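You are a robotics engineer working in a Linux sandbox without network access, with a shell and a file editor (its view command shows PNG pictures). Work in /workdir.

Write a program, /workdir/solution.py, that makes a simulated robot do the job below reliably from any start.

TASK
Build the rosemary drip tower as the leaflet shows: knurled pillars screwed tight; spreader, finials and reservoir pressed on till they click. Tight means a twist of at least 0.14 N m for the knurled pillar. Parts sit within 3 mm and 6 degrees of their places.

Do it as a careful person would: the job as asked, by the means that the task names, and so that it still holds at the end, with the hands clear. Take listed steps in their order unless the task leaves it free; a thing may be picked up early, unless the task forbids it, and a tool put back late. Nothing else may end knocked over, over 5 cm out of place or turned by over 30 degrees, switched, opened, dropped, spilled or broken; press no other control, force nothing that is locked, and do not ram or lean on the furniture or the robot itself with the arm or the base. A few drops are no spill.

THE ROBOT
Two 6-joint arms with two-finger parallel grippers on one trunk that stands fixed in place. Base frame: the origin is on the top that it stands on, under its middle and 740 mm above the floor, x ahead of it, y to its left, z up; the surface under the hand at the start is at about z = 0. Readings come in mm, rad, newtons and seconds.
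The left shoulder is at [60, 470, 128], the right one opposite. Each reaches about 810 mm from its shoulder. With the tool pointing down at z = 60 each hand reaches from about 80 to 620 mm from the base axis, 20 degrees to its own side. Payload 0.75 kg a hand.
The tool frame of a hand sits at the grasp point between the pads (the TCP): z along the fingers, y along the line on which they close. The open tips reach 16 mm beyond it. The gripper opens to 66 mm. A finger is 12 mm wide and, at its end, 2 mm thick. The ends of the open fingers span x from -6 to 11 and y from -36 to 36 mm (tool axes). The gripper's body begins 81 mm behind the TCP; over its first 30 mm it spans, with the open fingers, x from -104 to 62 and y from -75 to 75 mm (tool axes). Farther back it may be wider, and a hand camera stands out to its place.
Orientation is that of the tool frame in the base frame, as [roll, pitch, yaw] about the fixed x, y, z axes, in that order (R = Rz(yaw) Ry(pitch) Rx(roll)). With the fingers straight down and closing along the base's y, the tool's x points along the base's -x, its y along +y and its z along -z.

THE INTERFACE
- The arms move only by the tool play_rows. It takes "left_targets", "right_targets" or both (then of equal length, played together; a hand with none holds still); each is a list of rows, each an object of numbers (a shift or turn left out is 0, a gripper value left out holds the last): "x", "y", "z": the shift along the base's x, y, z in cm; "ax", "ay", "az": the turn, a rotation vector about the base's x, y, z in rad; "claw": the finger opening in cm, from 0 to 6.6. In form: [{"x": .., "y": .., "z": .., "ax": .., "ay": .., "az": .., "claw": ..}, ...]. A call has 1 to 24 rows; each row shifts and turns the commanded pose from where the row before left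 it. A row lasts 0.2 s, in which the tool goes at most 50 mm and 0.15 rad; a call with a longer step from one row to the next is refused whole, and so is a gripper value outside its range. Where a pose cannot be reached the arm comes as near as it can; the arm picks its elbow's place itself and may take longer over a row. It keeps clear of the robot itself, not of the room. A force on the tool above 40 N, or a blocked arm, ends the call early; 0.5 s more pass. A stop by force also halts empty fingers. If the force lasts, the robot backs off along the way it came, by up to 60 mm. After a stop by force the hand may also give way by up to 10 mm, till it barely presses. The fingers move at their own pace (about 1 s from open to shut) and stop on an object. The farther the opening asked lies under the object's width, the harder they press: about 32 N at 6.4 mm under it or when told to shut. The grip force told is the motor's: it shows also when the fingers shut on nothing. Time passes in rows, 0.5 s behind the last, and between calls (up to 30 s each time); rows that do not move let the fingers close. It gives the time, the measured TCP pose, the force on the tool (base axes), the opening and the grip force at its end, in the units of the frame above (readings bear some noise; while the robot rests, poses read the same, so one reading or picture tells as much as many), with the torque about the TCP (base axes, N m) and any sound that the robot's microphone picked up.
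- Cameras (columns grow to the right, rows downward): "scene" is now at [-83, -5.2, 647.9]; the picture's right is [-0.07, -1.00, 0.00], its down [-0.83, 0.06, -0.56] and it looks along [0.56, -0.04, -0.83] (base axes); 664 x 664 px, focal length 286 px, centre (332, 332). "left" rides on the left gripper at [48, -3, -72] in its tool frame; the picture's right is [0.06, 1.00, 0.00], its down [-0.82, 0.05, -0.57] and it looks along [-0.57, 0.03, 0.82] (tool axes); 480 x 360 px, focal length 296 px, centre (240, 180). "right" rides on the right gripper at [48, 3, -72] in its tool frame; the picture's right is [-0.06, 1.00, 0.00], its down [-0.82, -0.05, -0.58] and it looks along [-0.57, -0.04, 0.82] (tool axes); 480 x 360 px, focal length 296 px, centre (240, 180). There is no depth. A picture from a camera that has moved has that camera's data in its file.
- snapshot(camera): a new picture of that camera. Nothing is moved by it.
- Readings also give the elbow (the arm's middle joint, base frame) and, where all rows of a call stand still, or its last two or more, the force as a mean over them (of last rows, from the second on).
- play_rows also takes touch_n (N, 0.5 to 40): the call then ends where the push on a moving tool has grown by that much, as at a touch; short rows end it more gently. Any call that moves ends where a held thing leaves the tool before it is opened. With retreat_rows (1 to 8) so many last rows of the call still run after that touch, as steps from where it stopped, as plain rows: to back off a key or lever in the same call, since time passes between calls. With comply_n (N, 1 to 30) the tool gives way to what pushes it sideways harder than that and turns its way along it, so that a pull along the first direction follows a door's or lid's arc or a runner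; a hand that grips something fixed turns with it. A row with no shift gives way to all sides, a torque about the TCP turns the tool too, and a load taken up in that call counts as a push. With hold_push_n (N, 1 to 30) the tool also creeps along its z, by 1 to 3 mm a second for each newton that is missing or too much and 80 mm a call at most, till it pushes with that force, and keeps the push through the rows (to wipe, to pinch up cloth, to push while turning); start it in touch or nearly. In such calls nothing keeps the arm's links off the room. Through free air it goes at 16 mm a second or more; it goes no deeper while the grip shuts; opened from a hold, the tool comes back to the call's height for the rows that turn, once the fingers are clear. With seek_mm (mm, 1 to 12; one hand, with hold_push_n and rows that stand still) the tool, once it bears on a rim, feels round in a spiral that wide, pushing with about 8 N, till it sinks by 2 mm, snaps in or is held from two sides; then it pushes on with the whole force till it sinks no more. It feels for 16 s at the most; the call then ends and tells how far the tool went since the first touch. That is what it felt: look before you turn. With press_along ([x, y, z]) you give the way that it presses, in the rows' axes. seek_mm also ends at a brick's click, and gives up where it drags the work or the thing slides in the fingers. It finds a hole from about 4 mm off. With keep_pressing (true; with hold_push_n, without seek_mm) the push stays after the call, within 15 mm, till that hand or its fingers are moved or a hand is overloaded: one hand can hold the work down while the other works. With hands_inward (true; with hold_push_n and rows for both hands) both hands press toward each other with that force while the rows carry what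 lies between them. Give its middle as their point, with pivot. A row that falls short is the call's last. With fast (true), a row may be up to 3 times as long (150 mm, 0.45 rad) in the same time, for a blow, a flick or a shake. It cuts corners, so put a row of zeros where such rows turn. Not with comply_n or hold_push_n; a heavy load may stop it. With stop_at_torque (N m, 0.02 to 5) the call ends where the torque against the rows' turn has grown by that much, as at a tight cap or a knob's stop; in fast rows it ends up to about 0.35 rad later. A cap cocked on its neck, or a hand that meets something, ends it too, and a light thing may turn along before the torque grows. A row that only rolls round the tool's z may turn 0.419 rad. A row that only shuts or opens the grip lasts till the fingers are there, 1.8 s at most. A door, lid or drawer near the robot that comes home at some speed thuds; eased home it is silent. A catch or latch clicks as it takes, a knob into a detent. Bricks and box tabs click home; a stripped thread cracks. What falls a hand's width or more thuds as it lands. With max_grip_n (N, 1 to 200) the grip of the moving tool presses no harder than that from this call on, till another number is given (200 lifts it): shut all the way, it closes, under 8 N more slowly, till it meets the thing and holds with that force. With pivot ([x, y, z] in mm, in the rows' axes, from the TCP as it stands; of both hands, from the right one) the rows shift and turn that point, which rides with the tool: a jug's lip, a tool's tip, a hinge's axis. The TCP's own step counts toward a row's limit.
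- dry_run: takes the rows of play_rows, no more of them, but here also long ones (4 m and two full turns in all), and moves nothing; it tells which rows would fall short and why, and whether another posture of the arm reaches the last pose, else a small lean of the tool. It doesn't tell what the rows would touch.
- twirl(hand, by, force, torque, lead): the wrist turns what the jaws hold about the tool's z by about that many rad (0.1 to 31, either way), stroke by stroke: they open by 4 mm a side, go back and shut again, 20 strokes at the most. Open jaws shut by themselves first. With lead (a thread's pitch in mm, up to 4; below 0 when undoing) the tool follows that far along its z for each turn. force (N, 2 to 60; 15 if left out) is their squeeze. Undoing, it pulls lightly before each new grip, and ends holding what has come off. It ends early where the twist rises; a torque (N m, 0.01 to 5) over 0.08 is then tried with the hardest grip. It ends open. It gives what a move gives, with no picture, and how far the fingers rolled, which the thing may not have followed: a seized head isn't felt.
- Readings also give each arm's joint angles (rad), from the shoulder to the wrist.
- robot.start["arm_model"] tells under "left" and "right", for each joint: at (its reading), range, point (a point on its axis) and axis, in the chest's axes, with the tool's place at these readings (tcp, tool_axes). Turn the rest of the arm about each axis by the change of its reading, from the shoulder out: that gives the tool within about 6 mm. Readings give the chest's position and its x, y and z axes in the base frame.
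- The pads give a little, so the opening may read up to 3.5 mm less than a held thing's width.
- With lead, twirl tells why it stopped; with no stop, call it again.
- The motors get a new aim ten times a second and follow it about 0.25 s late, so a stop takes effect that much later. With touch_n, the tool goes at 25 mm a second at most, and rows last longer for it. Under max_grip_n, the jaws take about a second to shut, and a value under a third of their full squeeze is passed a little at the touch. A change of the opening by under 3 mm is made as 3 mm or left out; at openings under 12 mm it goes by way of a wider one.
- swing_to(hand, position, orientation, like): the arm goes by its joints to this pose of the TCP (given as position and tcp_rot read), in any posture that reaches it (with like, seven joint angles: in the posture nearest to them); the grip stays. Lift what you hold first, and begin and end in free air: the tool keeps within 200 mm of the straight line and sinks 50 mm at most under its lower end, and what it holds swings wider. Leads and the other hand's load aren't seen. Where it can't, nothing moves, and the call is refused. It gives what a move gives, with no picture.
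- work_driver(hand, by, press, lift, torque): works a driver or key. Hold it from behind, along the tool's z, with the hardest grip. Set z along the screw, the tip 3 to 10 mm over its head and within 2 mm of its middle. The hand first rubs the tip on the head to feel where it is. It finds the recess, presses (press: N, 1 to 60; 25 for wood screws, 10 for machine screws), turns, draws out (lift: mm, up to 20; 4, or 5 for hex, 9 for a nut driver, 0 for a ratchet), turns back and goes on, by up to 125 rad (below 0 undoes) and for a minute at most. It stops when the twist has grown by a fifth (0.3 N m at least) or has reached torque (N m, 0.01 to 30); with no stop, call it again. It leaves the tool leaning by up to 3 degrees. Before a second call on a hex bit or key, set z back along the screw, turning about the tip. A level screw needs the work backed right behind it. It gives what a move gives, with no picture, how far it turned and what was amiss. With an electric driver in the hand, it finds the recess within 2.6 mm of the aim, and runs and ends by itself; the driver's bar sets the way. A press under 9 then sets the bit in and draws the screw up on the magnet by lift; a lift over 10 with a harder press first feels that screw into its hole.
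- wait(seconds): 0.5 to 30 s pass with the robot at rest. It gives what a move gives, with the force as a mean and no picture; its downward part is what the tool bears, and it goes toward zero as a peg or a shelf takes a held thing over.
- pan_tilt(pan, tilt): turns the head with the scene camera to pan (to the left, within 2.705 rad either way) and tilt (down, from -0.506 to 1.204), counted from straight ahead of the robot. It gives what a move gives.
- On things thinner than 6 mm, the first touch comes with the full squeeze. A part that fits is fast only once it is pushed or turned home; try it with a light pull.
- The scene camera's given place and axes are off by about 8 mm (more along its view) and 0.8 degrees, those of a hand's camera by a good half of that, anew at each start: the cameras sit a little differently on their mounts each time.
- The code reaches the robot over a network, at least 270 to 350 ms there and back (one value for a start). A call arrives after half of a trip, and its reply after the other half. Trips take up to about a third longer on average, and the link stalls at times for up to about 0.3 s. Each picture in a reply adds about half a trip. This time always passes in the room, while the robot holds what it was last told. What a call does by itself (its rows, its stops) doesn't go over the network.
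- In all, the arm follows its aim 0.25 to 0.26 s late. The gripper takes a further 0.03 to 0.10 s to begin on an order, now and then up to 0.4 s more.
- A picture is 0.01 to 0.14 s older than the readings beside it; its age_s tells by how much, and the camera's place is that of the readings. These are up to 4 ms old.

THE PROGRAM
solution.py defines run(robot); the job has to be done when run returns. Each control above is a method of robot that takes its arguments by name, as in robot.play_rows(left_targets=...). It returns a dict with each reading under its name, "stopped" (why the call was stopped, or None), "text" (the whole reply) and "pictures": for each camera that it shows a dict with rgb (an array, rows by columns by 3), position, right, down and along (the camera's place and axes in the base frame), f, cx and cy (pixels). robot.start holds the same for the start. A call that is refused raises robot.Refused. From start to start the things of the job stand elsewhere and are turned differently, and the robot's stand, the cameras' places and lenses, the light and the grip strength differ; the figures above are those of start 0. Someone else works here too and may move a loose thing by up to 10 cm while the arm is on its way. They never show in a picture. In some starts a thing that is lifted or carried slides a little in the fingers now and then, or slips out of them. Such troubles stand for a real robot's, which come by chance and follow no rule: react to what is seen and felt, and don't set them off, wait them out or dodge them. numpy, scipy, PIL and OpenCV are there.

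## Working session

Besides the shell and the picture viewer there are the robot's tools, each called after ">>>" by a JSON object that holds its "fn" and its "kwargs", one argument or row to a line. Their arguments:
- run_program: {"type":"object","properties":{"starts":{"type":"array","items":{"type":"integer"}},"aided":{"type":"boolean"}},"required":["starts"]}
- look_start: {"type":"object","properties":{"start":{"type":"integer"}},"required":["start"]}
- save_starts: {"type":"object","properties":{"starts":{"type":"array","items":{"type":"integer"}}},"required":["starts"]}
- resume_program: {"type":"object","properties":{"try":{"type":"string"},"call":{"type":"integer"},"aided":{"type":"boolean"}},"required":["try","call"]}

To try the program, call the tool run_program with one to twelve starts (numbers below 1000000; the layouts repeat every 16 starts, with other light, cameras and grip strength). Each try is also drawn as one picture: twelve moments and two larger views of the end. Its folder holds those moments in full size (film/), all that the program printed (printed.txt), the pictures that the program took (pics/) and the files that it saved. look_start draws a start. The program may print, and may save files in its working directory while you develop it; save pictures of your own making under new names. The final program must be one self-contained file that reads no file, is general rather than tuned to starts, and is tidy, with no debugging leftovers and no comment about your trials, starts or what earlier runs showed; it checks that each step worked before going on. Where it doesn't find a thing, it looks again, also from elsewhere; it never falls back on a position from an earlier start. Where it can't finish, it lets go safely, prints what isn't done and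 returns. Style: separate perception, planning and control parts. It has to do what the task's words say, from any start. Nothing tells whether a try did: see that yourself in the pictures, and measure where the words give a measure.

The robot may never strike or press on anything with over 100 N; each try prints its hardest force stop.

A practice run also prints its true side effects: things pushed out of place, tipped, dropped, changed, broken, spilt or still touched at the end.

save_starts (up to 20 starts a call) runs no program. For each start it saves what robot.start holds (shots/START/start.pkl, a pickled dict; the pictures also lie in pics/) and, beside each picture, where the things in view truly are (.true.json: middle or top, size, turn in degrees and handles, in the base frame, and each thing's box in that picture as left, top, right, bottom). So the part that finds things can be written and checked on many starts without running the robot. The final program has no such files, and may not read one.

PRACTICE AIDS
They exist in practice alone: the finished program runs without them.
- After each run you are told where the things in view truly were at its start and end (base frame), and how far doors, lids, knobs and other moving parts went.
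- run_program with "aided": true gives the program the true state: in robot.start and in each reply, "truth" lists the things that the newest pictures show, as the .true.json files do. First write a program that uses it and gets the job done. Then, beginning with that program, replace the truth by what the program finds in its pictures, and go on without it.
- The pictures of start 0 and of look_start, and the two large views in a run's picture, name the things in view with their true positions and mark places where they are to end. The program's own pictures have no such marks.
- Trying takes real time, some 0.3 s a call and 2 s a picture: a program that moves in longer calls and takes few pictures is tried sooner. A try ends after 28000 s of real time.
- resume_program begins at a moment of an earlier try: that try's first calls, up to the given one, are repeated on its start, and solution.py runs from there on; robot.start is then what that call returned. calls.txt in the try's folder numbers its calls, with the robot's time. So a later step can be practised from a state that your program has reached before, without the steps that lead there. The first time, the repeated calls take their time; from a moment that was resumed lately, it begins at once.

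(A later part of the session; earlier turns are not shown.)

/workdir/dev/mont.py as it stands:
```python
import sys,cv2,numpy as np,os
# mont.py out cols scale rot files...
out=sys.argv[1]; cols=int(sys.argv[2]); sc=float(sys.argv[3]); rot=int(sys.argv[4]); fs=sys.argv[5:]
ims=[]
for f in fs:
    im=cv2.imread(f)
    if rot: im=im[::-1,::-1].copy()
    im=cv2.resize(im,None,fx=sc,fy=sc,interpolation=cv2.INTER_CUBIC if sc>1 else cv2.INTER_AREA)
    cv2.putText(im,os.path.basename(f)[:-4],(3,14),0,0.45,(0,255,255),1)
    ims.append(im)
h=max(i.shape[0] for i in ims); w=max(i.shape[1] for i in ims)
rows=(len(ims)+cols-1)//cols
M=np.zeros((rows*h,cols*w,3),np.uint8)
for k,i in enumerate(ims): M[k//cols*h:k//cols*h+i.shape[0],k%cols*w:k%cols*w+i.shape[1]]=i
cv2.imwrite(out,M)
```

View /tmp/m.jpg

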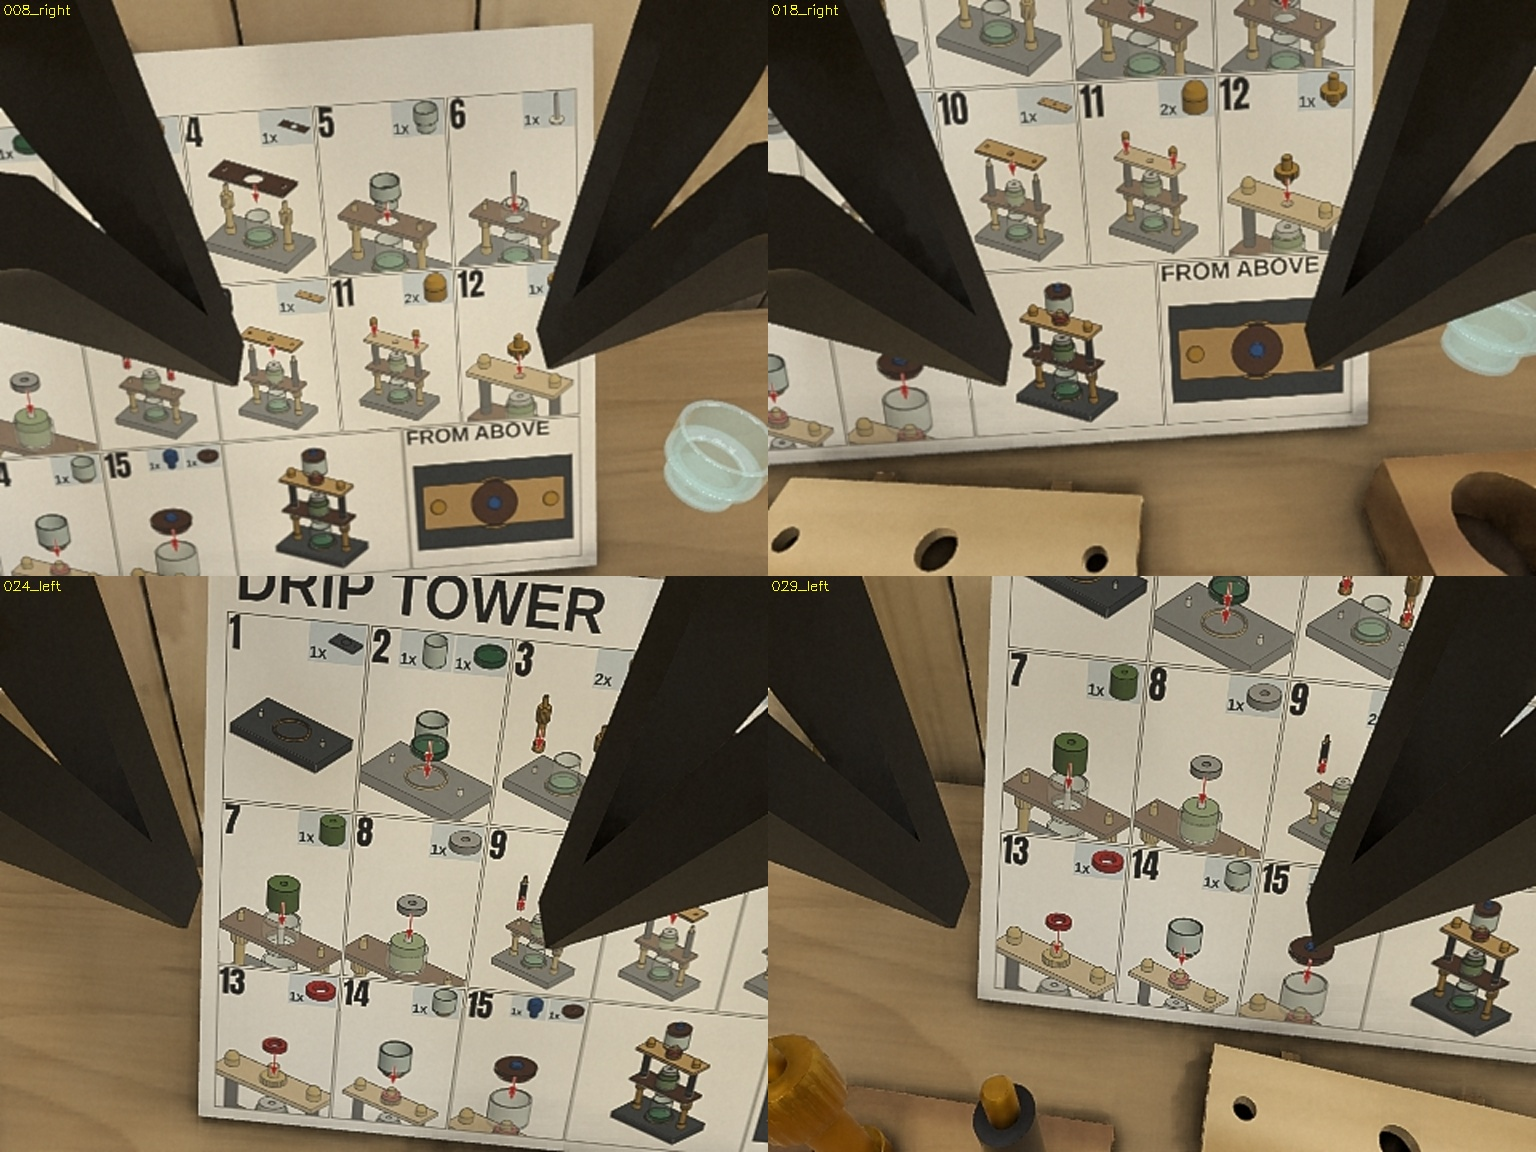

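```bash
cd /workdir
cat > dev/kin.py <<'EOF'
import numpy as np
from scipy.spatial.transform import Rotation as Ro
def rot(rpy): return Ro.from_euler('xyz', rpy).as_matrix()
def Rz(a): c,s=np.cos(a),np.sin(a); return np.array([[c,-s,0],[s,c,0],[0,0,1.]])
def Ry(a): c,s=np.cos(a),np.sin(a); return np.array([[c,0,s],[0,1,0],[-s,0,c]])
def Rx(a): c,s=np.cos(a),np.sin(a); return np.array([[1,0,0],[0,c,-s],[0,s,c]])
def rv(w): return Ro.from_rotvec(w).as_matrix()
def fk_model(m,q,full=False):
    R=np.eye(3); t=np.zeros(3); out=[]
    for i in range(7):
        a=np.array(m['axis'][i]); p=np.array(m['point'][i])
        out.append((R@p+t,R@a))
        if not a.any(): continue
        Ri=rv(a/np.linalg.norm(a)*(q[i]-m['at'][i])); ti=p-Ri@p
        t=R@ti+t; R=R@Ri
    r=(R@np.array(m['tcp'])+t, R@np.array(m['tool_axes']).T)
    return (r,out) if full else r
EOF
python3 -c "
import sys; sys.path.insert(0,'dev')
from kin import *
import pickle
np.set_printoptions(precision=3,suppress=True,linewidth=150)
for s in (0,1):
  d=pickle.load(open(f'shots/{s}/start.pkl','rb'))
  for side in ('left','right'):
    m=d['arm_model'][side]
    (p,R),o=fk_model(m,[0]*7,True)
    print(side,p,R.ravel())
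    if s==0:
      for a in o: print('  ',a[0],a[1])
for s in range(16):
  d=pickle.load(open(f'shots/{s}/start.pkl','rb'))
  print(s,d['chest position'],d['left_position'],d['right_position'],d['head pan, tilt'],d['pictures']['scene']['position'],[d['pictures'][c]['f'] for c in d['pictures']],d['arm_model']['left']['point'][1])
  for side in ('left',):
    R=rot(d[side+'_tcp_rot']); P=d['pictures'][side]
    print('    ',R.T@(P['position']-d[side+'_position']),R.T@P['along'],R.T@P['right'], d['left_joint angles'])
"

```

```text
left [119.419 469.991 799.787] [ 1.     0.001 -0.001 -0.001  1.    -0.     0.001  0.     1.   ]
   [ 60. 470. -48.] [ 0.  0. -1.]
   [ 60. 470.  -0.] [0. 1. 0.]
   [ 60. 470.   0.] [0. 0. 0.]
   [119.476 470.029 300.05 ] [ 0.  1. -0.]
   [119.505 470.012 500.036] [-0.  0. -1.]
   [119.527 470.045 600.056] [0. 1. 0.]
   [119.496 470.004 704.773] [ 0.  0. -1.]
right [ 119.404 -470.01   799.758] [ 1.    -0.001 -0.001  0.001  1.     0.     0.001 -0.     1.   ]
   [  60. -470.  -48.] [0. 0. 1.]
   [  60. -470.    0.] [-0.  1.  0.]
   [  60. -470.    0.] [0. 0. 0.]
   [ 119.537 -469.951  300.033] [-0.  1.  0.]
   [ 119.48  -469.981  500.014] [-0. -0.  1.]
   [ 119.502 -470.029  600.041] [-0.  1. -0.]
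   [ 119.507 -470.017  704.75 ] [-0.  0.  1.]
left [119.585 469.991 799.682] [ 1.     0.001 -0.001 -0.001  1.    -0.     0.001 -0.     1.   ]
right [ 119.373 -469.947  799.694] [ 1.    -0.001 -0.001  0.001  1.     0.     0.001 -0.     1.   ]
0 [0.0, -0.1, 128.1] [349.3, 44.4, 213.4] [367.4, -197.3, 216.1] [-0.068, 0.974] [-83.   -5.2 647.9] [285.9, 296.3, 296.3] [60.0, 470.0, 0.0]
     [ 47.474  -3.081 -72.131] [-0.575  0.034  0.817] [0.061 0.998 0.001] [0.974, 0.654, 0.0, 0.634, 0.002, 1.871, 0.967]
1 [-0.2, -0.2, 127.8] [350.7, 37.3, 215.8] [318.6, -270.7, 282.5] [-0.122, 0.998] [-85.1  -9.2 646.1] [267.7, 296.3, 296.3] [60.0, 470.0, 0.0]
     [ 47.674  -2.56  -72.425] [-0.573  0.036  0.819] [ 0.061  0.998 -0.001] [0.979, 0.7, 0.0, 0.545, 0.0, 1.906, 0.974]
2 [0.0, -0.0, 128.1] [396.3, 469.6, 265.1] [335.0, -446.0, 270.5] [-0.307, 0.981] [-87.  -23.2 647.4] [303.8, 296.3, 296.3] [60.0, 470.0, 0.0]
     [ 47.315  -3.458 -72.05 ] [-0.573  0.033  0.819] [0.06  0.998 0.001] [0.002, -0.061, 0.0, 1.518, -0.002, 1.698, 0.002]
3 [0.0, -0.1, 128.0] [341.0, 89.2, 213.2] [301.2, -185.3, 299.8] [-0.208, 1.126] [-95.6 -13.6 637.1] [309.3, 296.3, 296.3] [60.0, 470.0, 0.0]
     [ 46.902  -3.077 -72.183] [-0.574  0.037  0.818] [ 0.062  0.998 -0.001] [0.935, 0.431, 0.0, 1.016, 0.002, 1.714, 0.93]
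4 [0.1, -0.1, 128.1] [336.3, 104.9, 213.2] [319.0, -150.5, 214.4] [-0.031, 0.997] [-81.2  -2.4 641. ] [271.9, 296.3, 296.3] [60.0, 470.0, 0.0]
     [ 47.499  -3.184 -71.979] [-0.574  0.034  0.818] [ 0.059  0.998 -0.   ] [0.923, 0.365, 0.0, 1.121, 0.0, 1.676, 0.916]
5 [0.1, -0.1, 128.0] [347.7, 59.6, 214.1] [395.7, -469.3, 211.7] [-0.176, 1.065] [-90.6 -12.4 641.2] [290.1, 296.3, 296.3] [60.0, 470.0, 0.0]
     [ 48.173  -3.058 -72.019] [-0.574  0.037  0.818] [ 0.061  0.998 -0.002] [0.958, 0.567, 0.0, 0.785, 0.003, 1.805, 0.955]
6 [-0.2, -0.0, 128.1] [332.3, 116.7, 213.2] [363.6, -203.7, 214.4] [-0.017, 1.04] [-86.5  -1.3 641. ] [314.1, 296.3, 296.3] [60.0, 470.0, 0.0]
     [ 47.146  -3.621 -72.286] [-0.575  0.033  0.818] [0.061 0.998 0.002] [0.915, 0.318, 0.0, 1.192, 0.002, 1.649, 0.909]
7 [0.1, -0.1, 127.9] [326.7, 132.1, 237.0] [336.1, -107.3, 214.5] [0.002, 0.972] [-82.8   0.1 648.1] [317.4, 296.3, 296.3] [60.0, 470.0, 0.0]
     [ 46.928  -3.08  -72.029] [-0.573  0.033  0.819] [0.06  0.998 0.002] [0.902, 0.265, 0.0, 1.19, 0.0, 1.703, 0.897]
8 [-0.2, 0.0, 127.9] [341.4, 86.8, 213.0] [395.8, -469.2, 207.8] [-0.18, 1.031] [-88.1 -13.  643.6] [274.5, 296.3, 296.3] [60.0, 470.0, 0.0]
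     [ 47.802  -2.541 -71.974] [-0.575  0.034  0.818] [0.062 0.998 0.002] [0.937, 0.44, 0.0, 1.002, 0.0, 1.719, 0.93]
9 [-0.1, -0.0, 127.9] [342.1, 82.6, 212.5] [351.5, -223.9, 214.3] [-0.086, 1.021] [-86.5  -6.3 644.3] [253.6, 296.3, 296.3] [60.0, 470.0, 0.0]
     [ 47.507  -2.235 -72.272] [-0.575  0.032  0.818] [0.059 0.998 0.003] [0.942, 0.457, 0.0, 0.976, 0.0, 1.728, 0.935]
10 [0.1, 0.1, 128.1] [348.4, 54.0, 213.7] [298.5, -188.4, 264.0] [-0.154, 0.946] [-81.9 -12.2 650.1] [266.6, 296.3, 296.3] [60.0, 470.0, 0.0]
     [ 47.077  -2.537 -71.828] [-0.575  0.036  0.817] [ 0.06   0.998 -0.001] [0.965, 0.599, 0.0, 0.735, 0.0, 1.827, 0.958]
11 [-0.1, -0.1, 127.8] [326.6, 132.1, 214.8] [308.7, -171.6, 271.0] [-0.035, 0.932] [-80.2  -2.7 651.1] [280.2, 296.3, 296.3] [60.0, 470.0, 0.0]
     [ 47.029  -2.841 -72.214] [-0.574  0.034  0.818] [0.06  0.998 0.001] [0.902, 0.255, 0.0, 1.279, 0.002, 1.621, 0.895]
12 [-0.0, -0.1, 128.0] [345.0, 71.1, 213.9] [287.5, -205.5, 303.4] [-0.049, 0.869] [-76.2  -4.1 656.5] [268.0, 296.3, 296.3] [60.0, 470.0, 0.0]
     [ 47.608  -2.18  -72.264] [-0.573  0.037  0.818] [ 0.061  0.998 -0.002] [0.951, 0.511, 0.0, 0.881, 0.0, 1.766, 0.944]
13 [0.1, 0.0, 128.1] [392.6, 613.6, 202.1] [373.1, -415.3, 303.5] [-0.23, 1.087] [-92.9 -15.7 639.7] [265.4, 296.3, 296.3] [60.0, 470.0, 0.0]
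     [ 47.258  -3.305 -72.474] [-0.575  0.032  0.818] [0.059 0.998 0.002] [-0.407, 0.033, 0.0, 1.618, -0.002, 1.522, -0.403]
14 [0.0, -0.0, 128.0] [327.4, 132.1, 250.8] [328.9, -125.7, 214.4] [-0.04, 1.075] [-90.2  -2.8 640.5] [306.6, 296.3, 296.3] [60.0, 470.0, 0.0]
     [ 48.138  -2.464 -72.006] [-0.573  0.034  0.819] [0.06  0.998 0.001] [0.902, 0.272, 0.0, 1.133, 0.0, 1.752, 0.897]
15 [0.0, 0.0, 127.9] [377.0, 178.0, 215.0] [374.7, -183.7, 215.2] [-0.175, 1.082] [-91.8 -12.  640.1] [342.2, 296.3, 296.3] [60.0, 470.0, 0.0]
     [ 47.451  -3.123 -72.069] [-0.575  0.033  0.817] [0.059 0.998 0.001] [0.744, 0.258, 0.0, 1.272, 0.002, 1.625, 0.738]
```

```bash
cd /workdir && python3 -c "
import cv2
im=cv2.imread('runs/002_start0/pics/004_scene.png')[140:500,0:664]
cv2.imwrite('/tmp/m.jpg',cv2.resize(im,None,fx=2.2,fy=2.2,interpolation=cv2.INTER_CUBIC))"
```

```text
(no output)
```

View /tmp/m.jpg

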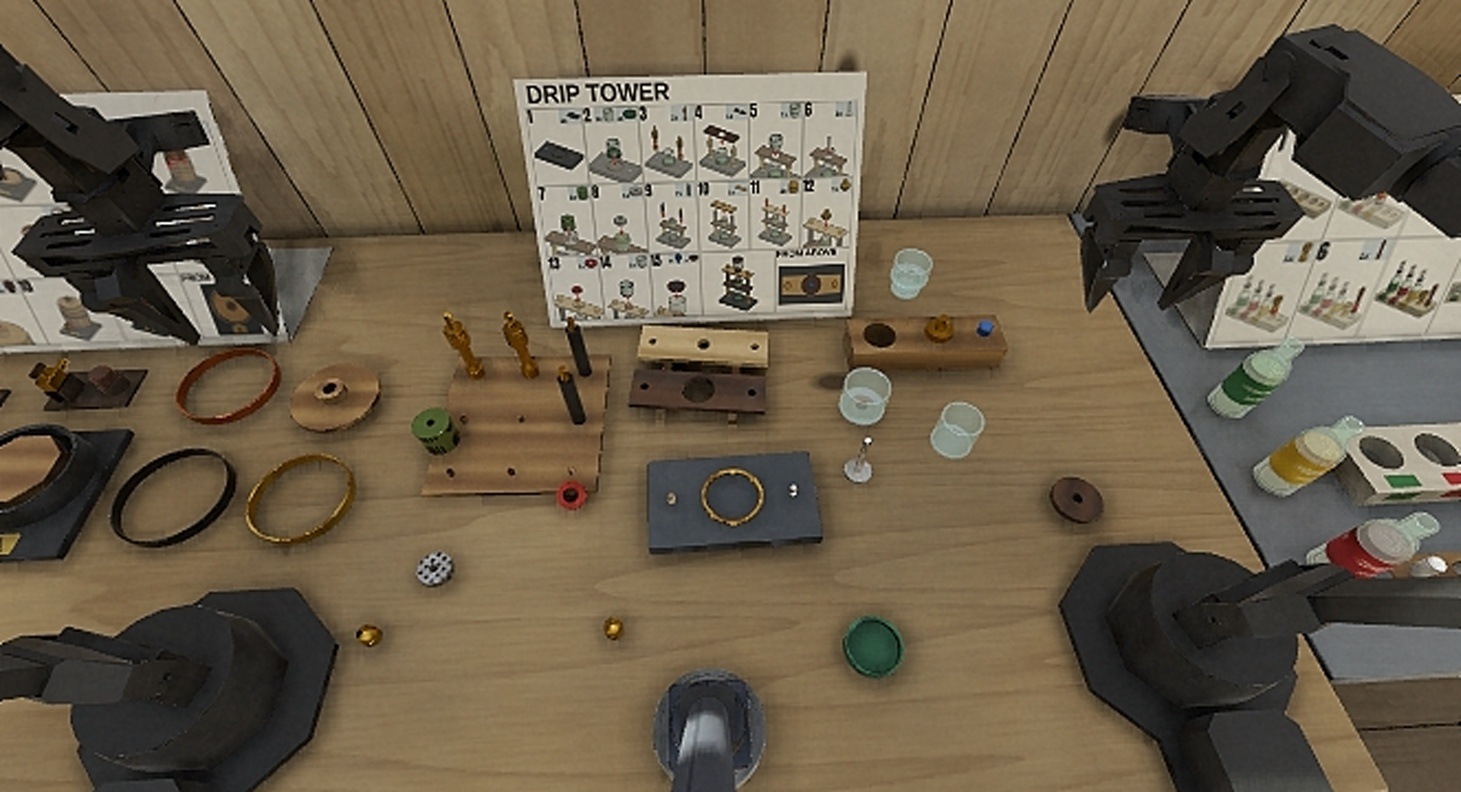

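```bash
cd /workdir && cat > dev/base.py <<'EOF'
import numpy as np, pickle, cv2
from scipy.spatial.transform import Rotation as Ro
np.set_printoptions(precision=2,suppress=True,linewidth=170)
def rot(rpy): return Ro.from_euler('xyz', rpy).as_matrix()
def Rz(a): c,s=np.cos(a),np.sin(a); return np.array([[c,-s,0],[s,c,0],[0,0,1.]])
def Ry(a): c,s=np.cos(a),np.sin(a); return np.array([[c,0,s],[0,1,0],[-s,0,c]])
def Rx(a): c,s=np.cos(a),np.sin(a); return np.array([[1,0,0],[0,c,-s],[0,s,c]])
def rv(w): return Ro.from_rotvec(w).as_matrix()
def lg(R): return Ro.from_matrix(R).as_rotvec()
def wrap(a): return (a+np.pi)%(2*np.pi)-np.pi
SH={'left':np.array([60,470,128.]),'right':np.array([60,-470,128.])}
SG={'left':-1,'right':1}
UP=np.array([59.55,0,300.]); FORE=300.; HAND=199.7
DOWN=np.diag([-1.,1,-1])
def fk(side,q):
    s=SG[side]; R=Rz(s*q[0])@Ry(q[1]); p=SH[side]+R@UP
    R=R@Ry(q[3]); p=p+R[:,2]*FORE
    R=R@Rz(s*q[4])@Ry(q[5])@Rz(s*q[6])
    return p+R[:,2]*HAND,R
def ik(side,p,R):
    s=SG[side]; w=p-R[:,2]*HAND-SH[side]
    a=np.arctan2(w[1],w[0]); r=np.hypot(w[0],w[1]); d=np.linalg.norm(w); L=np.linalg.norm(UP); o=np.arctan2(UP[0],UP[2])
    c=(d*d-L*L-FORE**2)/(2*L*FORE)
    if abs(c)>0.995: return None
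    e=np.arccos(c); q2=np.arctan2(r,w[2])-np.arctan2(FORE*np.sin(e),L+FORE*c)-o; q4=e+o
    M=(Rz(a)@Ry(q2+q4)).T@R
    q6=np.arccos(np.clip(M[2,2],-1,1)); q5=np.arctan2(M[1,2],M[0,2]); q7=np.arctan2(M[2,1],-M[2,0])
    q=np.array([s*a,q2,0,q4,s*q5,q6,s*q7])
    if not(-1.8<q2<1.21 and q4<3.0 and q6<2.18 and abs(q7)<3.03 and abs(q5)<3): return None
    return q
def ori(head,tilt=0.,roll=0.):
    return Rz(head)@Ry(-tilt)@DOWN@Rz(roll)
def bearing(side,p): return np.arctan2(p[1]-SH[side][1],p[0]-SH[side][0])
LOG=[]
class Arm:
    def __init__(s, robot, side):
        s.r=robot; s.side=side; s.o=robot.start
        s.p=np.array(robot.start[side+'_position'],float); s.R=rot(robot.start[side+'_tcp_rot'])
    def g(s,k): return np.array(s.o[s.side+'_'+k])
    def rows(s,rows,**kw):
        s.o=s.r.play_rows(**{s.side+'_targets':rows},**kw); return s.o
    def move(s,p,R=None,step=35,claw=None,say=True,**kw):
        p=np.array(p,float); R=s.R if R is None else R
        d=p-s.p; w=lg(R@s.R.T)
        n=int(max(1,np.ceil(np.linalg.norm(d)/step),np.ceil(np.linalg.norm(w)/0.12)))
        row=dict(x=d[0]/n/10,y=d[1]/n/10,z=d[2]/n/10,ax=w[0]/n,ay=w[1]/n,az=w[2]/n)
        if claw is not None: row['claw']=claw/10
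        while n>0:
            k=min(n,24); n-=k
            o=s.rows([row]*k,**kw)
            if o['stopped']: break
        s.p=p; s.R=R
        if say: s.say()
        return o
    def say(s,t=''):
        print(t,s.side,'cmd',s.p,'err',s.g('position')-s.p,np.degrees(lg(rot(s.g('tcp_rot'))@s.R.T)),'F',s.g('wrist_force'),'w',s.g('width'),s.g('grasp_force'),s.o['stopped'],[(k,v) for k,v in s.o.items() if not k.startswith(('left_','right_','chest','head','clock','text','pictures','stopped','truth','left joints','right joints'))])
    def go(s,p,R,say=False):
        p=np.array(p,float)
        q0=ik(s.side,s.p,s.R); q1=ik(s.side,p,R)
        if q0 is None: q0=s.g('joint angles')
        if q1 is None: print('unreachable',s.side,p); return False
        for n in range(1,200):
            P=[fk(s.side,q0+(q1-q0)*k/n) for k in range(n+1)]; P[0]=(s.p,s.R)
            st=[(b[0]-a[0],lg(b[1]@a[1].T)) for a,b in zip(P,P[1:])]
            if all(np.linalg.norm(d)<40 and np.linalg.norm(w)<0.14 for d,w in st): break
        rows=[dict(x=d[0]/10,y=d[1]/10,z=d[2]/10,ax=w[0],ay=w[1],az=w[2]) for d,w in st]
        for k in range(0,n,24): s.rows(rows[k:k+24])
        s.p=p; s.R=R
        if say or s.o['stopped'] or np.linalg.norm(s.g('position')-s.p)>15: s.say()
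        return True
    def snap(s,tag,cam=None):
        cam=cam or s.side
        o=s.r.snapshot(camera=cam)
        LOG.append(dict(tag=tag,side=s.side,cam=cam,pic=o['pictures'][cam],read={k:v for k,v in s.o.items() if k not in('pictures','text')},truth=o.get('truth'),cmd=(s.p,s.R)))
        return LOG[-1]
def dump(): pickle.dump(LOG,open('log.pkl','wb'))
EOF
cat > dev/e1.py <<'EOF'
def run(robot):
    L=Arm(robot,'left'); R=Arm(robot,'right')
    print(robot.start['truth'])
    L.go([300,470,280],ori(0)); R.go([300,-470,280],ori(0))
    def look(A,name,t,back,views):
        t=np.array(t,float); b=bearing(A.side,t)
        for k,(tilt,roll) in enumerate(views):
            O=ori(b,tilt,roll); al=O@np.array([-.574,0,.818])
            p=t-al*back
            up=p.copy(); up[2]=max(p[2],170)
            if ik(A.side,p,O) is None: print('skip',name,k); continue
            A.go(up,O); A.go(p,O); A.snap(f'{name}{k}'); A.go(up,O)
    V=[(-0.3,0),(0.55,0)]
    look(R,'saucer',(69,-165,7),60,V)
    look(R,'lid',(217,-426,8),60,[(-0.3,0),(0.1,0)])
    look(R,'beaker',(308,-307,26),90,V)
    look(R,'filter',(272,-185,45),90,V)
    look(R,'reserv',(368,-205,45),90,V)
    look(R,'nozzle',(451,-316,55),60,[(-0.1,0),(0.65,0)])
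    look(R,'stopper',(451,-376,50),60,[(-0.1,0),(0.65,0)])
    look(R,'chamber',(565,-304,35),90,[(0,0),(0.55,0)])
    look(R,'base',(237,-35,17),130,[(0,0),(0.5,0)])
    look(R,'stud',(237,-100,25),50,[(0,0),(0.5,0)])
    R.go([300,-470,280],ori(0))
    look(L,'finial',(102,93,11),45,[(-0.3,0),(0.4,0)])
    look(L,'spreader',(165,300,8),45,[(-0.3,0),(0.3,0)])
    look(L,'ring',(255,148,12),50,[(-0.3,0),(0.3,0)])
    look(L,'basket',(340,311,30),70,V)
    look(L,'knurled',(440,286,95),80,[(-0.1,0),(0.5,0)])
    look(L,'plain',(361,148,90),80,[(-0.1,0),(0.5,0)])
    look(L,'dark',(391,-1,16),160,[(0,0)])
    look(L,'baseL',(237,-35,17),130,[(0,0),(0.5,0)])
    L.go([300,470,280],ori(0))
    L.snap('scene','scene')
    dump()
EOF
cat dev/base.py dev/e1.py > solution.py
```

```text
(no output)
```

>>> {"fn": "run_program", "kwargs": {
  "starts": [0],
  "aided": true
}}

```text
start 0: the program ran to its end; ended at 211 s after 145 calls; force stops 0; side effects: none; picture: runs/003_start0/film.png
truly, at the start (base frame, mm): tower base middle [237.0, -35.0, 17.0], turned 91.0 degrees; drip saucer middle [69.0, -165.0, 7.0], turned -32.0 degrees; beaker middle [308.0, -307.0, 26.0], turned -44.0 degrees; plain pillar middle [436.0, 146.0, 58.0], turned -92.0 degrees; plain pillar middle [361.0, 148.0, 58.0], turned -92.0 degrees; dark shelf middle [391.0, -1.0, 16.0], turned -97.0 degrees; pale shelf middle [466.0, -10.0, 16.0], turned -97.0 degrees; herb chamber middle [565.0, -304.0, 31.0], turned -163.0 degrees; stem filter middle [272.0, -185.0, 35.0], turned -138.0 degrees; rosemary basket middle [340.0, 311.0, 27.0], turned 73.0 degrees; drip nozzle middle [451.0, -316.0, 46.0], turned -90.0 degrees; sealing ring middle [255.0, 148.0, 10.0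], turned 1.0 degrees; reservoir lid middle [217.0, -426.0, 8.0], turned -27.0 degrees; vent stopper middle [451.0, -376.0, 41.0], turned -90.0 degrees; knurled pillar middle [440.0, 286.0, 63.0], turned -92.0 degrees; finial middle [102.0, 93.0, 11.0], turned 145.0 degrees
truly, at the end (base frame, mm): tower base middle [237.0, -35.0, 17.0], turned 91.0 degrees; drip saucer middle [69.0, -165.0, 7.0], turned -32.0 degrees; beaker middle [308.0, -307.0, 26.0], turned -44.0 degrees; plain pillar middle [436.0, 146.0, 58.0], turned -92.0 degrees; plain pillar middle [361.0, 148.0, 58.0], turned -92.0 degrees; dark shelf middle [391.0, -1.0, 16.0], turned -97.0 degrees; pale shelf middle [466.0, -10.0, 16.0], turned -97.0 degrees; herb chamber middle [565.0, -304.0, 31.0], turned -163.0 degrees; stem filter middle [272.0, -185.0, 35.0], turned -138.0 degrees; rosemary basket middle [340.0, 311.0, 27.0], turned 73.0 degrees; drip nozzle middle [451.0, -316.0, 46.0], turned -90.0 degrees; sealing ring middle [255.0, 148.0, 10.0], turned 1.0 degrees; reservoir lid middle [217.0, -426.0, 8.0], turned -27.0 degrees; vent stopper middle [451.0, -376.0, 41.0], turned -90.0 degrees; knurled pillar middle [440.0, 286.0, 63.0], turned -92.0 degrees; finial middle [102.0, 93.0, 11.0], turned 145.0 degrees
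re': [451.0, -376.0, 41.0], 'size': [18.0, 18.0, 25.0], 'yaw': -90.0, 'tilt': 0, 'foot_top_z': [28.0, 53.0]}, {'name': 'knurled pillar', 'centre': [440.0, 286.0, 63.0], 'size': [25.0, 25.0, 110.0], 'yaw': -92.0, 'tilt': 0, 'foot_top_z': [8.0, 118.0]}, {'name': 'finial', 'centre': [102.0, 93.0, 11.0], 'size': [19.0, 19.0, 22.0], 'yaw': 145.0, 'tilt': 0, 'foot_top_z': [0.0, 22.0]}]
 right cmd [ 179.29 -436.57   53.4 ] err [ 0.51  2.47 20.3 ] [ 0.77 -0.5   0.14] F [-1.  -1.7  6.3] w 66.0 0.0 None [('right hand out of reach, approached as far as the arm can', "row 4 (row 4: the arm would meet the robot's body; short by 12.0 mm and 0.0 rad)")]
 right cmd [ 284.94 -322.16  111.6 ] err [ 3.16 -0.74 15.8 ] [ 0.74 -0.07 -0.4 ] F [ 0.8 -0.1  4.6] w 66.0 0.2 None []
 right cmd [ 239.04 -352.32  170.  ] err [ 2.56  0.12 15.9 ] [0.6  0.39 0.33] F [4.7 3.9 4.5] w 66.0 0.1 None []
 right cmd [ 239.04 -352.32   61.76] err [ 2.36  0.62 20.34] [ 0.75 -0.2   0.33] F [-0.5  0.4  4.7] w 66.0 0.0 None []
 right cmd [ 255.53 -207.14  130.6 ] err [ 1.67 -0.46 16.4 ] [ 0.51  0.21 -0.41] F [0.6 0.1 4.3] w 66.0 0.1 None []
 right cmd [ 222.75 -251.21  170.  ] err [ 3.15  0.71 15.7 ] [-0.01  0.66  0.56] F [3.5 5.4 2.8] w 66.0 0.0 None []
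 right cmd [ 222.75 -251.21   80.76] err [ 0.15  0.31 18.74] [0.57 0.28 0.71] F [ 0.2 -0.4  5.6] w 66.0 0.0 None []
 right cmd [ 347.08 -223.    130.6 ] err [ 1.72 -0.1  19.  ] [ 0.7   0.07 -0.17] F [0.7 0.9 4.1] w 66.0 0.0 None []
 right cmd [ 305.45 -258.82   80.76] err [ 2.15 -0.08 18.84] [0.65 0.18 0.27] F [-0.6  0.5  5.3] w 66.0 0.1 None []
 right cmd [ 423.67 -326.76  107.27] err [ 0.83  0.66 19.13] [0.65 0.01 0.02] F [0.2 0.4 5. ] w 66.0 0.0 None []
 right cmd [ 397.85 -336.93   73.23] err [-0.65 -3.17 18.97] [ 0.58 -0.02  0.48] F [0.5 0.8 4.3] w 66.0 0.1 None []
 right cmd [ 422.45 -382.86  102.27] err [ 0.85 -0.14 18.73] [ 0.81 -0.28 -0.09] F [0.5 0.5 3.7] w 66.0 0.1 None []
 right cmd [ 486.61 -329.77   70.76] err [ 0.49  0.57 15.34] [0.49 0.16 0.6 ] F [-0.2 -0.4  4.2] w 66.0 0.2 None []
 right cmd [ 208.88 -104.12  123.34] err [ 2.72 -2.38 18.46] [ 0.19  0.46 -0.27] F [0.2 0.8 4.5] w 66.0 0.1 None []
 right cmd [ 193.1  -142.88   74.55] err [ 2.1  -1.02 16.25] [ 0.4   0.52 -0.04] F [0.  0.6 5.1] w 66.0 0.1 None []
 right cmd [ 224.61 -125.89   65.9 ] err [ 1.99 -1.11 17.6 ] [ 0.37  0.5  -0.17] F [0.7 0.5 3.6] w 66.0 0.1 None []
 right cmd [ 217.67 -140.41   47.13] err [ 2.83  1.21 17.67] [0.22 0.6  0.  ] F [1.4 0.7 4.5] w 66.0 0.1 None []
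```

```bash
cd /workdir; ls runs/*/ | tail -12
```

```text
pics
printed.txt
solution.py

runs/003_start0/:
calls.txt
film
film.png
log.pkl
pics
printed.txt
solution.py
```

```bash
cd /workdir && cat > dev/lm.py <<'EOF'
import sys,cv2,numpy as np,pickle
# lm.py log out cols scale crop(x0,y0,x1,y1 after rot180) tags...
L=pickle.load(open(sys.argv[1],'rb')); out=sys.argv[2]; cols=int(sys.argv[3]); sc=float(sys.argv[4]); x0,y0,x1,y1=map(int,sys.argv[5].split(','))
tags=sys.argv[6:]
ims=[]
for e in L:
    if tags and not any(e['tag'].startswith(t) for t in tags): continue
    im=e['pic']['rgb'][::-1,::-1,::-1][y0:y1,x0:x1].copy()
    im=cv2.resize(im,None,fx=sc,fy=sc,interpolation=cv2.INTER_CUBIC if sc>1 else cv2.INTER_AREA)
    cv2.putText(im,e['tag'],(3,14),0,0.5,(0,255,255),1); ims.append(im)
h=max(i.shape[0] for i in ims); w=max(i.shape[1] for i in ims)
M=np.zeros(((len(ims)+cols-1)//cols*h,cols*w,3),np.uint8)
for k,i in enumerate(ims): M[k//cols*h:k//cols*h+i.shape[0],k%cols*w:k%cols*w+i.shape[1]]=i
cv2.imwrite(out,M)
EOF
python3 dev/lm.py runs/003_start0/log.pkl /tmp/m.jpg 4 1.6 120,60,360,320 saucer lid beaker filter reserv chamber;python3 dev/lm.py runs/003_start0/log.pkl /tmp/m2.jpg 4 1.6 120,60,360,320 nozzle stopper finial spreader ring basket;python3 dev/lm.py runs/003_start0/log.pkl /tmp/m3.jpg 3 1.05 0,0,480,360 knurled plain stud base0 base1 dark
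```

```text
(no output)
```

View /tmp/m.jpg

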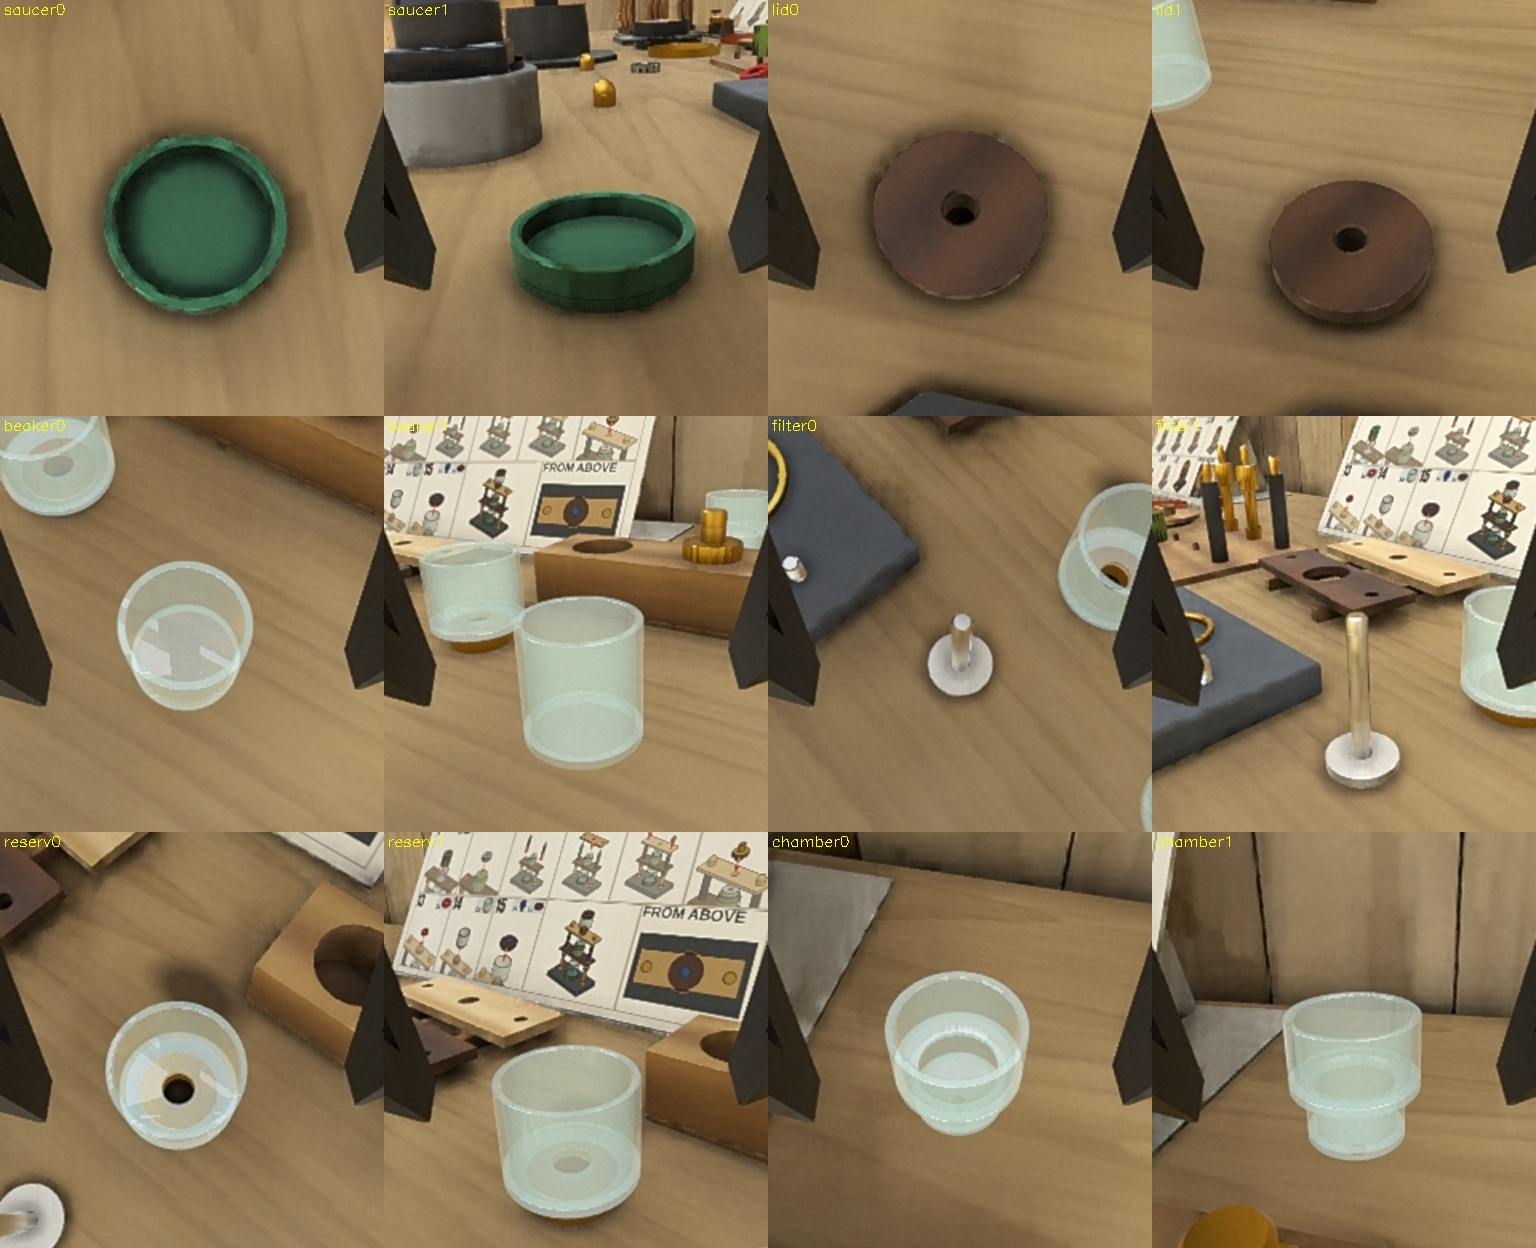

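View /tmp/m2.jpg

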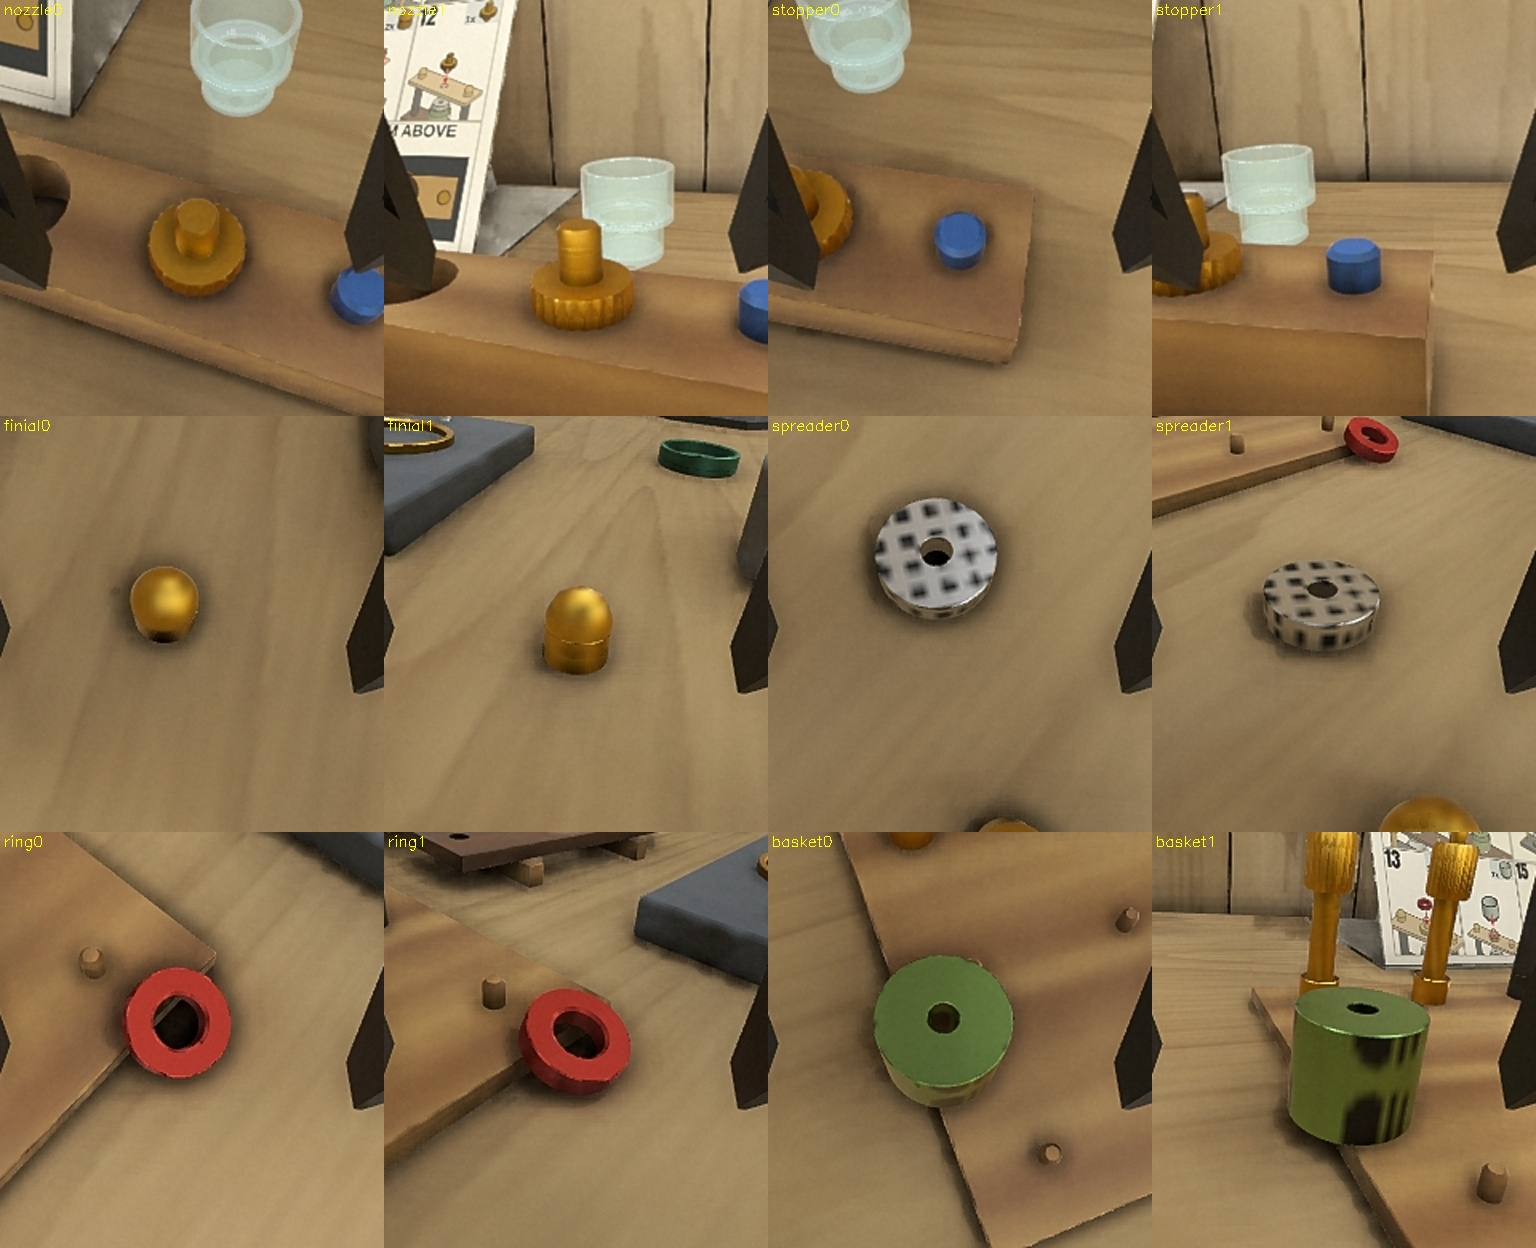

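View /tmp/m3.jpg

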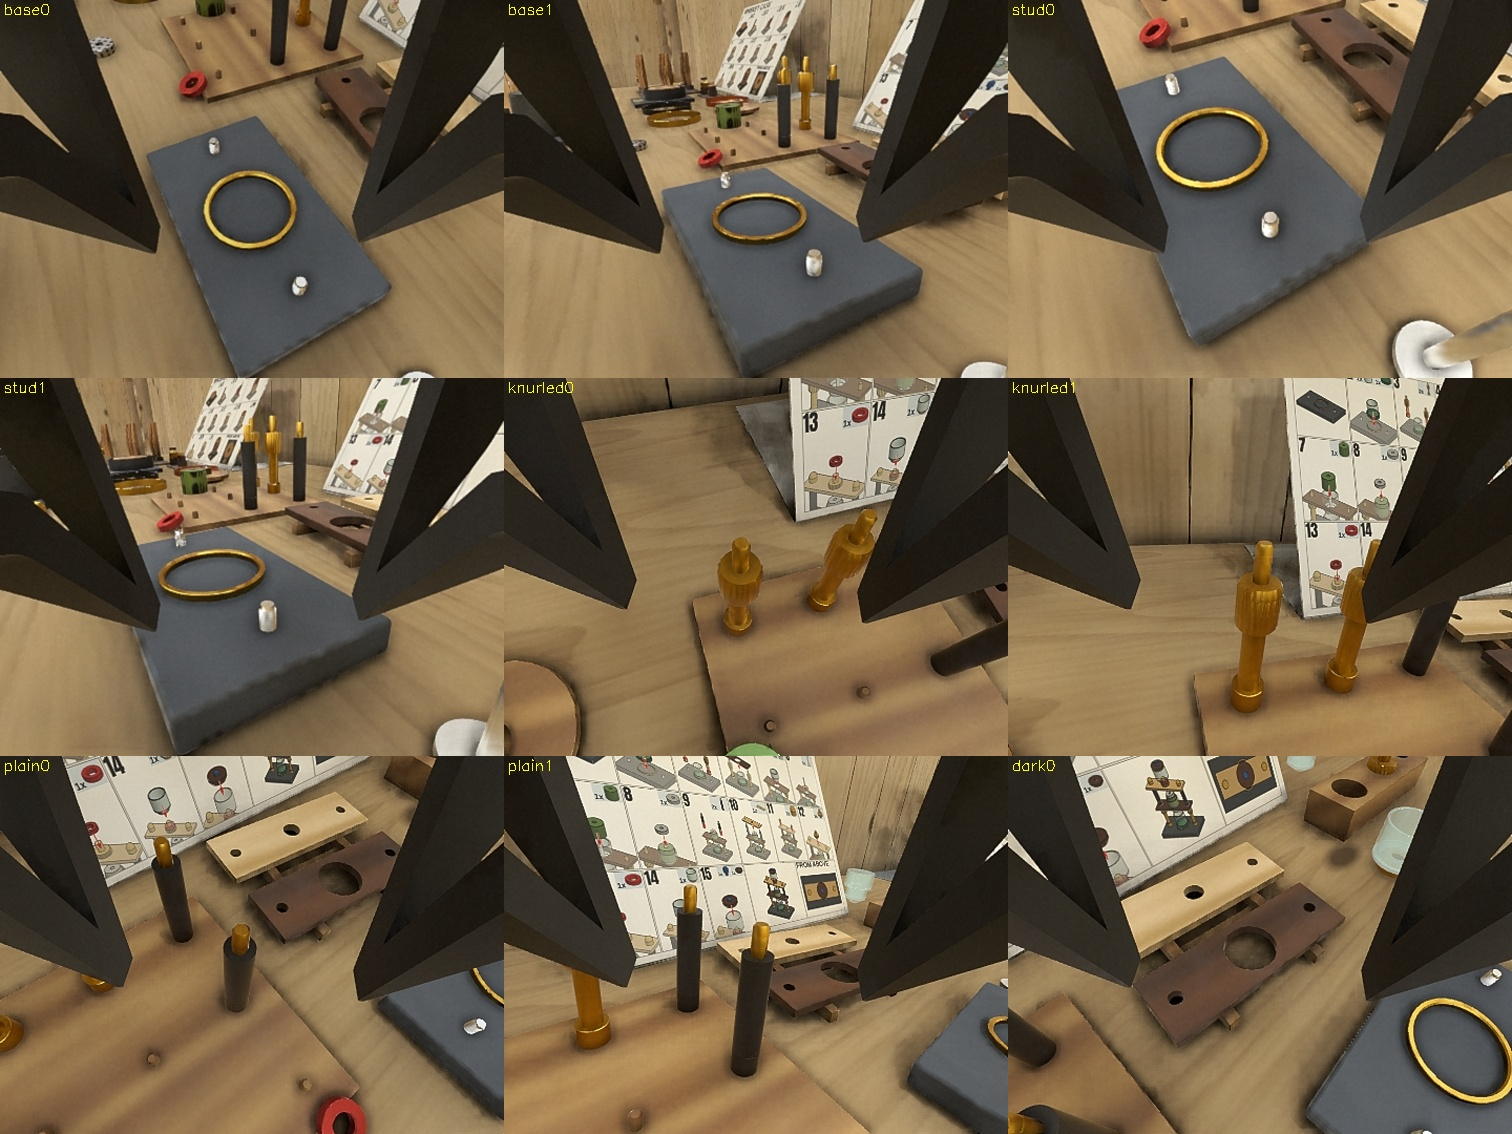

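```bash
cd /workdir && python3 -c "
import cv2,numpy as np,pickle
ims=[]
for s in range(2,14):
    P=pickle.load(open(f'shots/{s}/start.pkl','rb'))['pictures']['scene']
    X,Y=np.meshgrid(np.arange(700,-60,-2.6),np.arange(650,-680,-2.6),indexing='ij')
    W=np.stack([X,Y,0*X+10],-1)-P['position']
    z=W@P['along']; u=P['cx']+P['f']*(W@P['right'])/z; v=P['cy']+P['f']*(W@P['down'])/z
    im=cv2.remap(P['rgb'][:,:,::-1].copy(),u.astype('f4'),v.astype('f4'),cv2.INTER_CUBIC); cv2.putText(im,str(s),(3,14),0,0.5,(0,255,255),1); ims.append(im)
cv2.imwrite('/tmp/m.jpg',np.vstack([np.hstack(ims[k:k+3]) for k in range(0,12,3)]))
"
```

```text
(no output)
```

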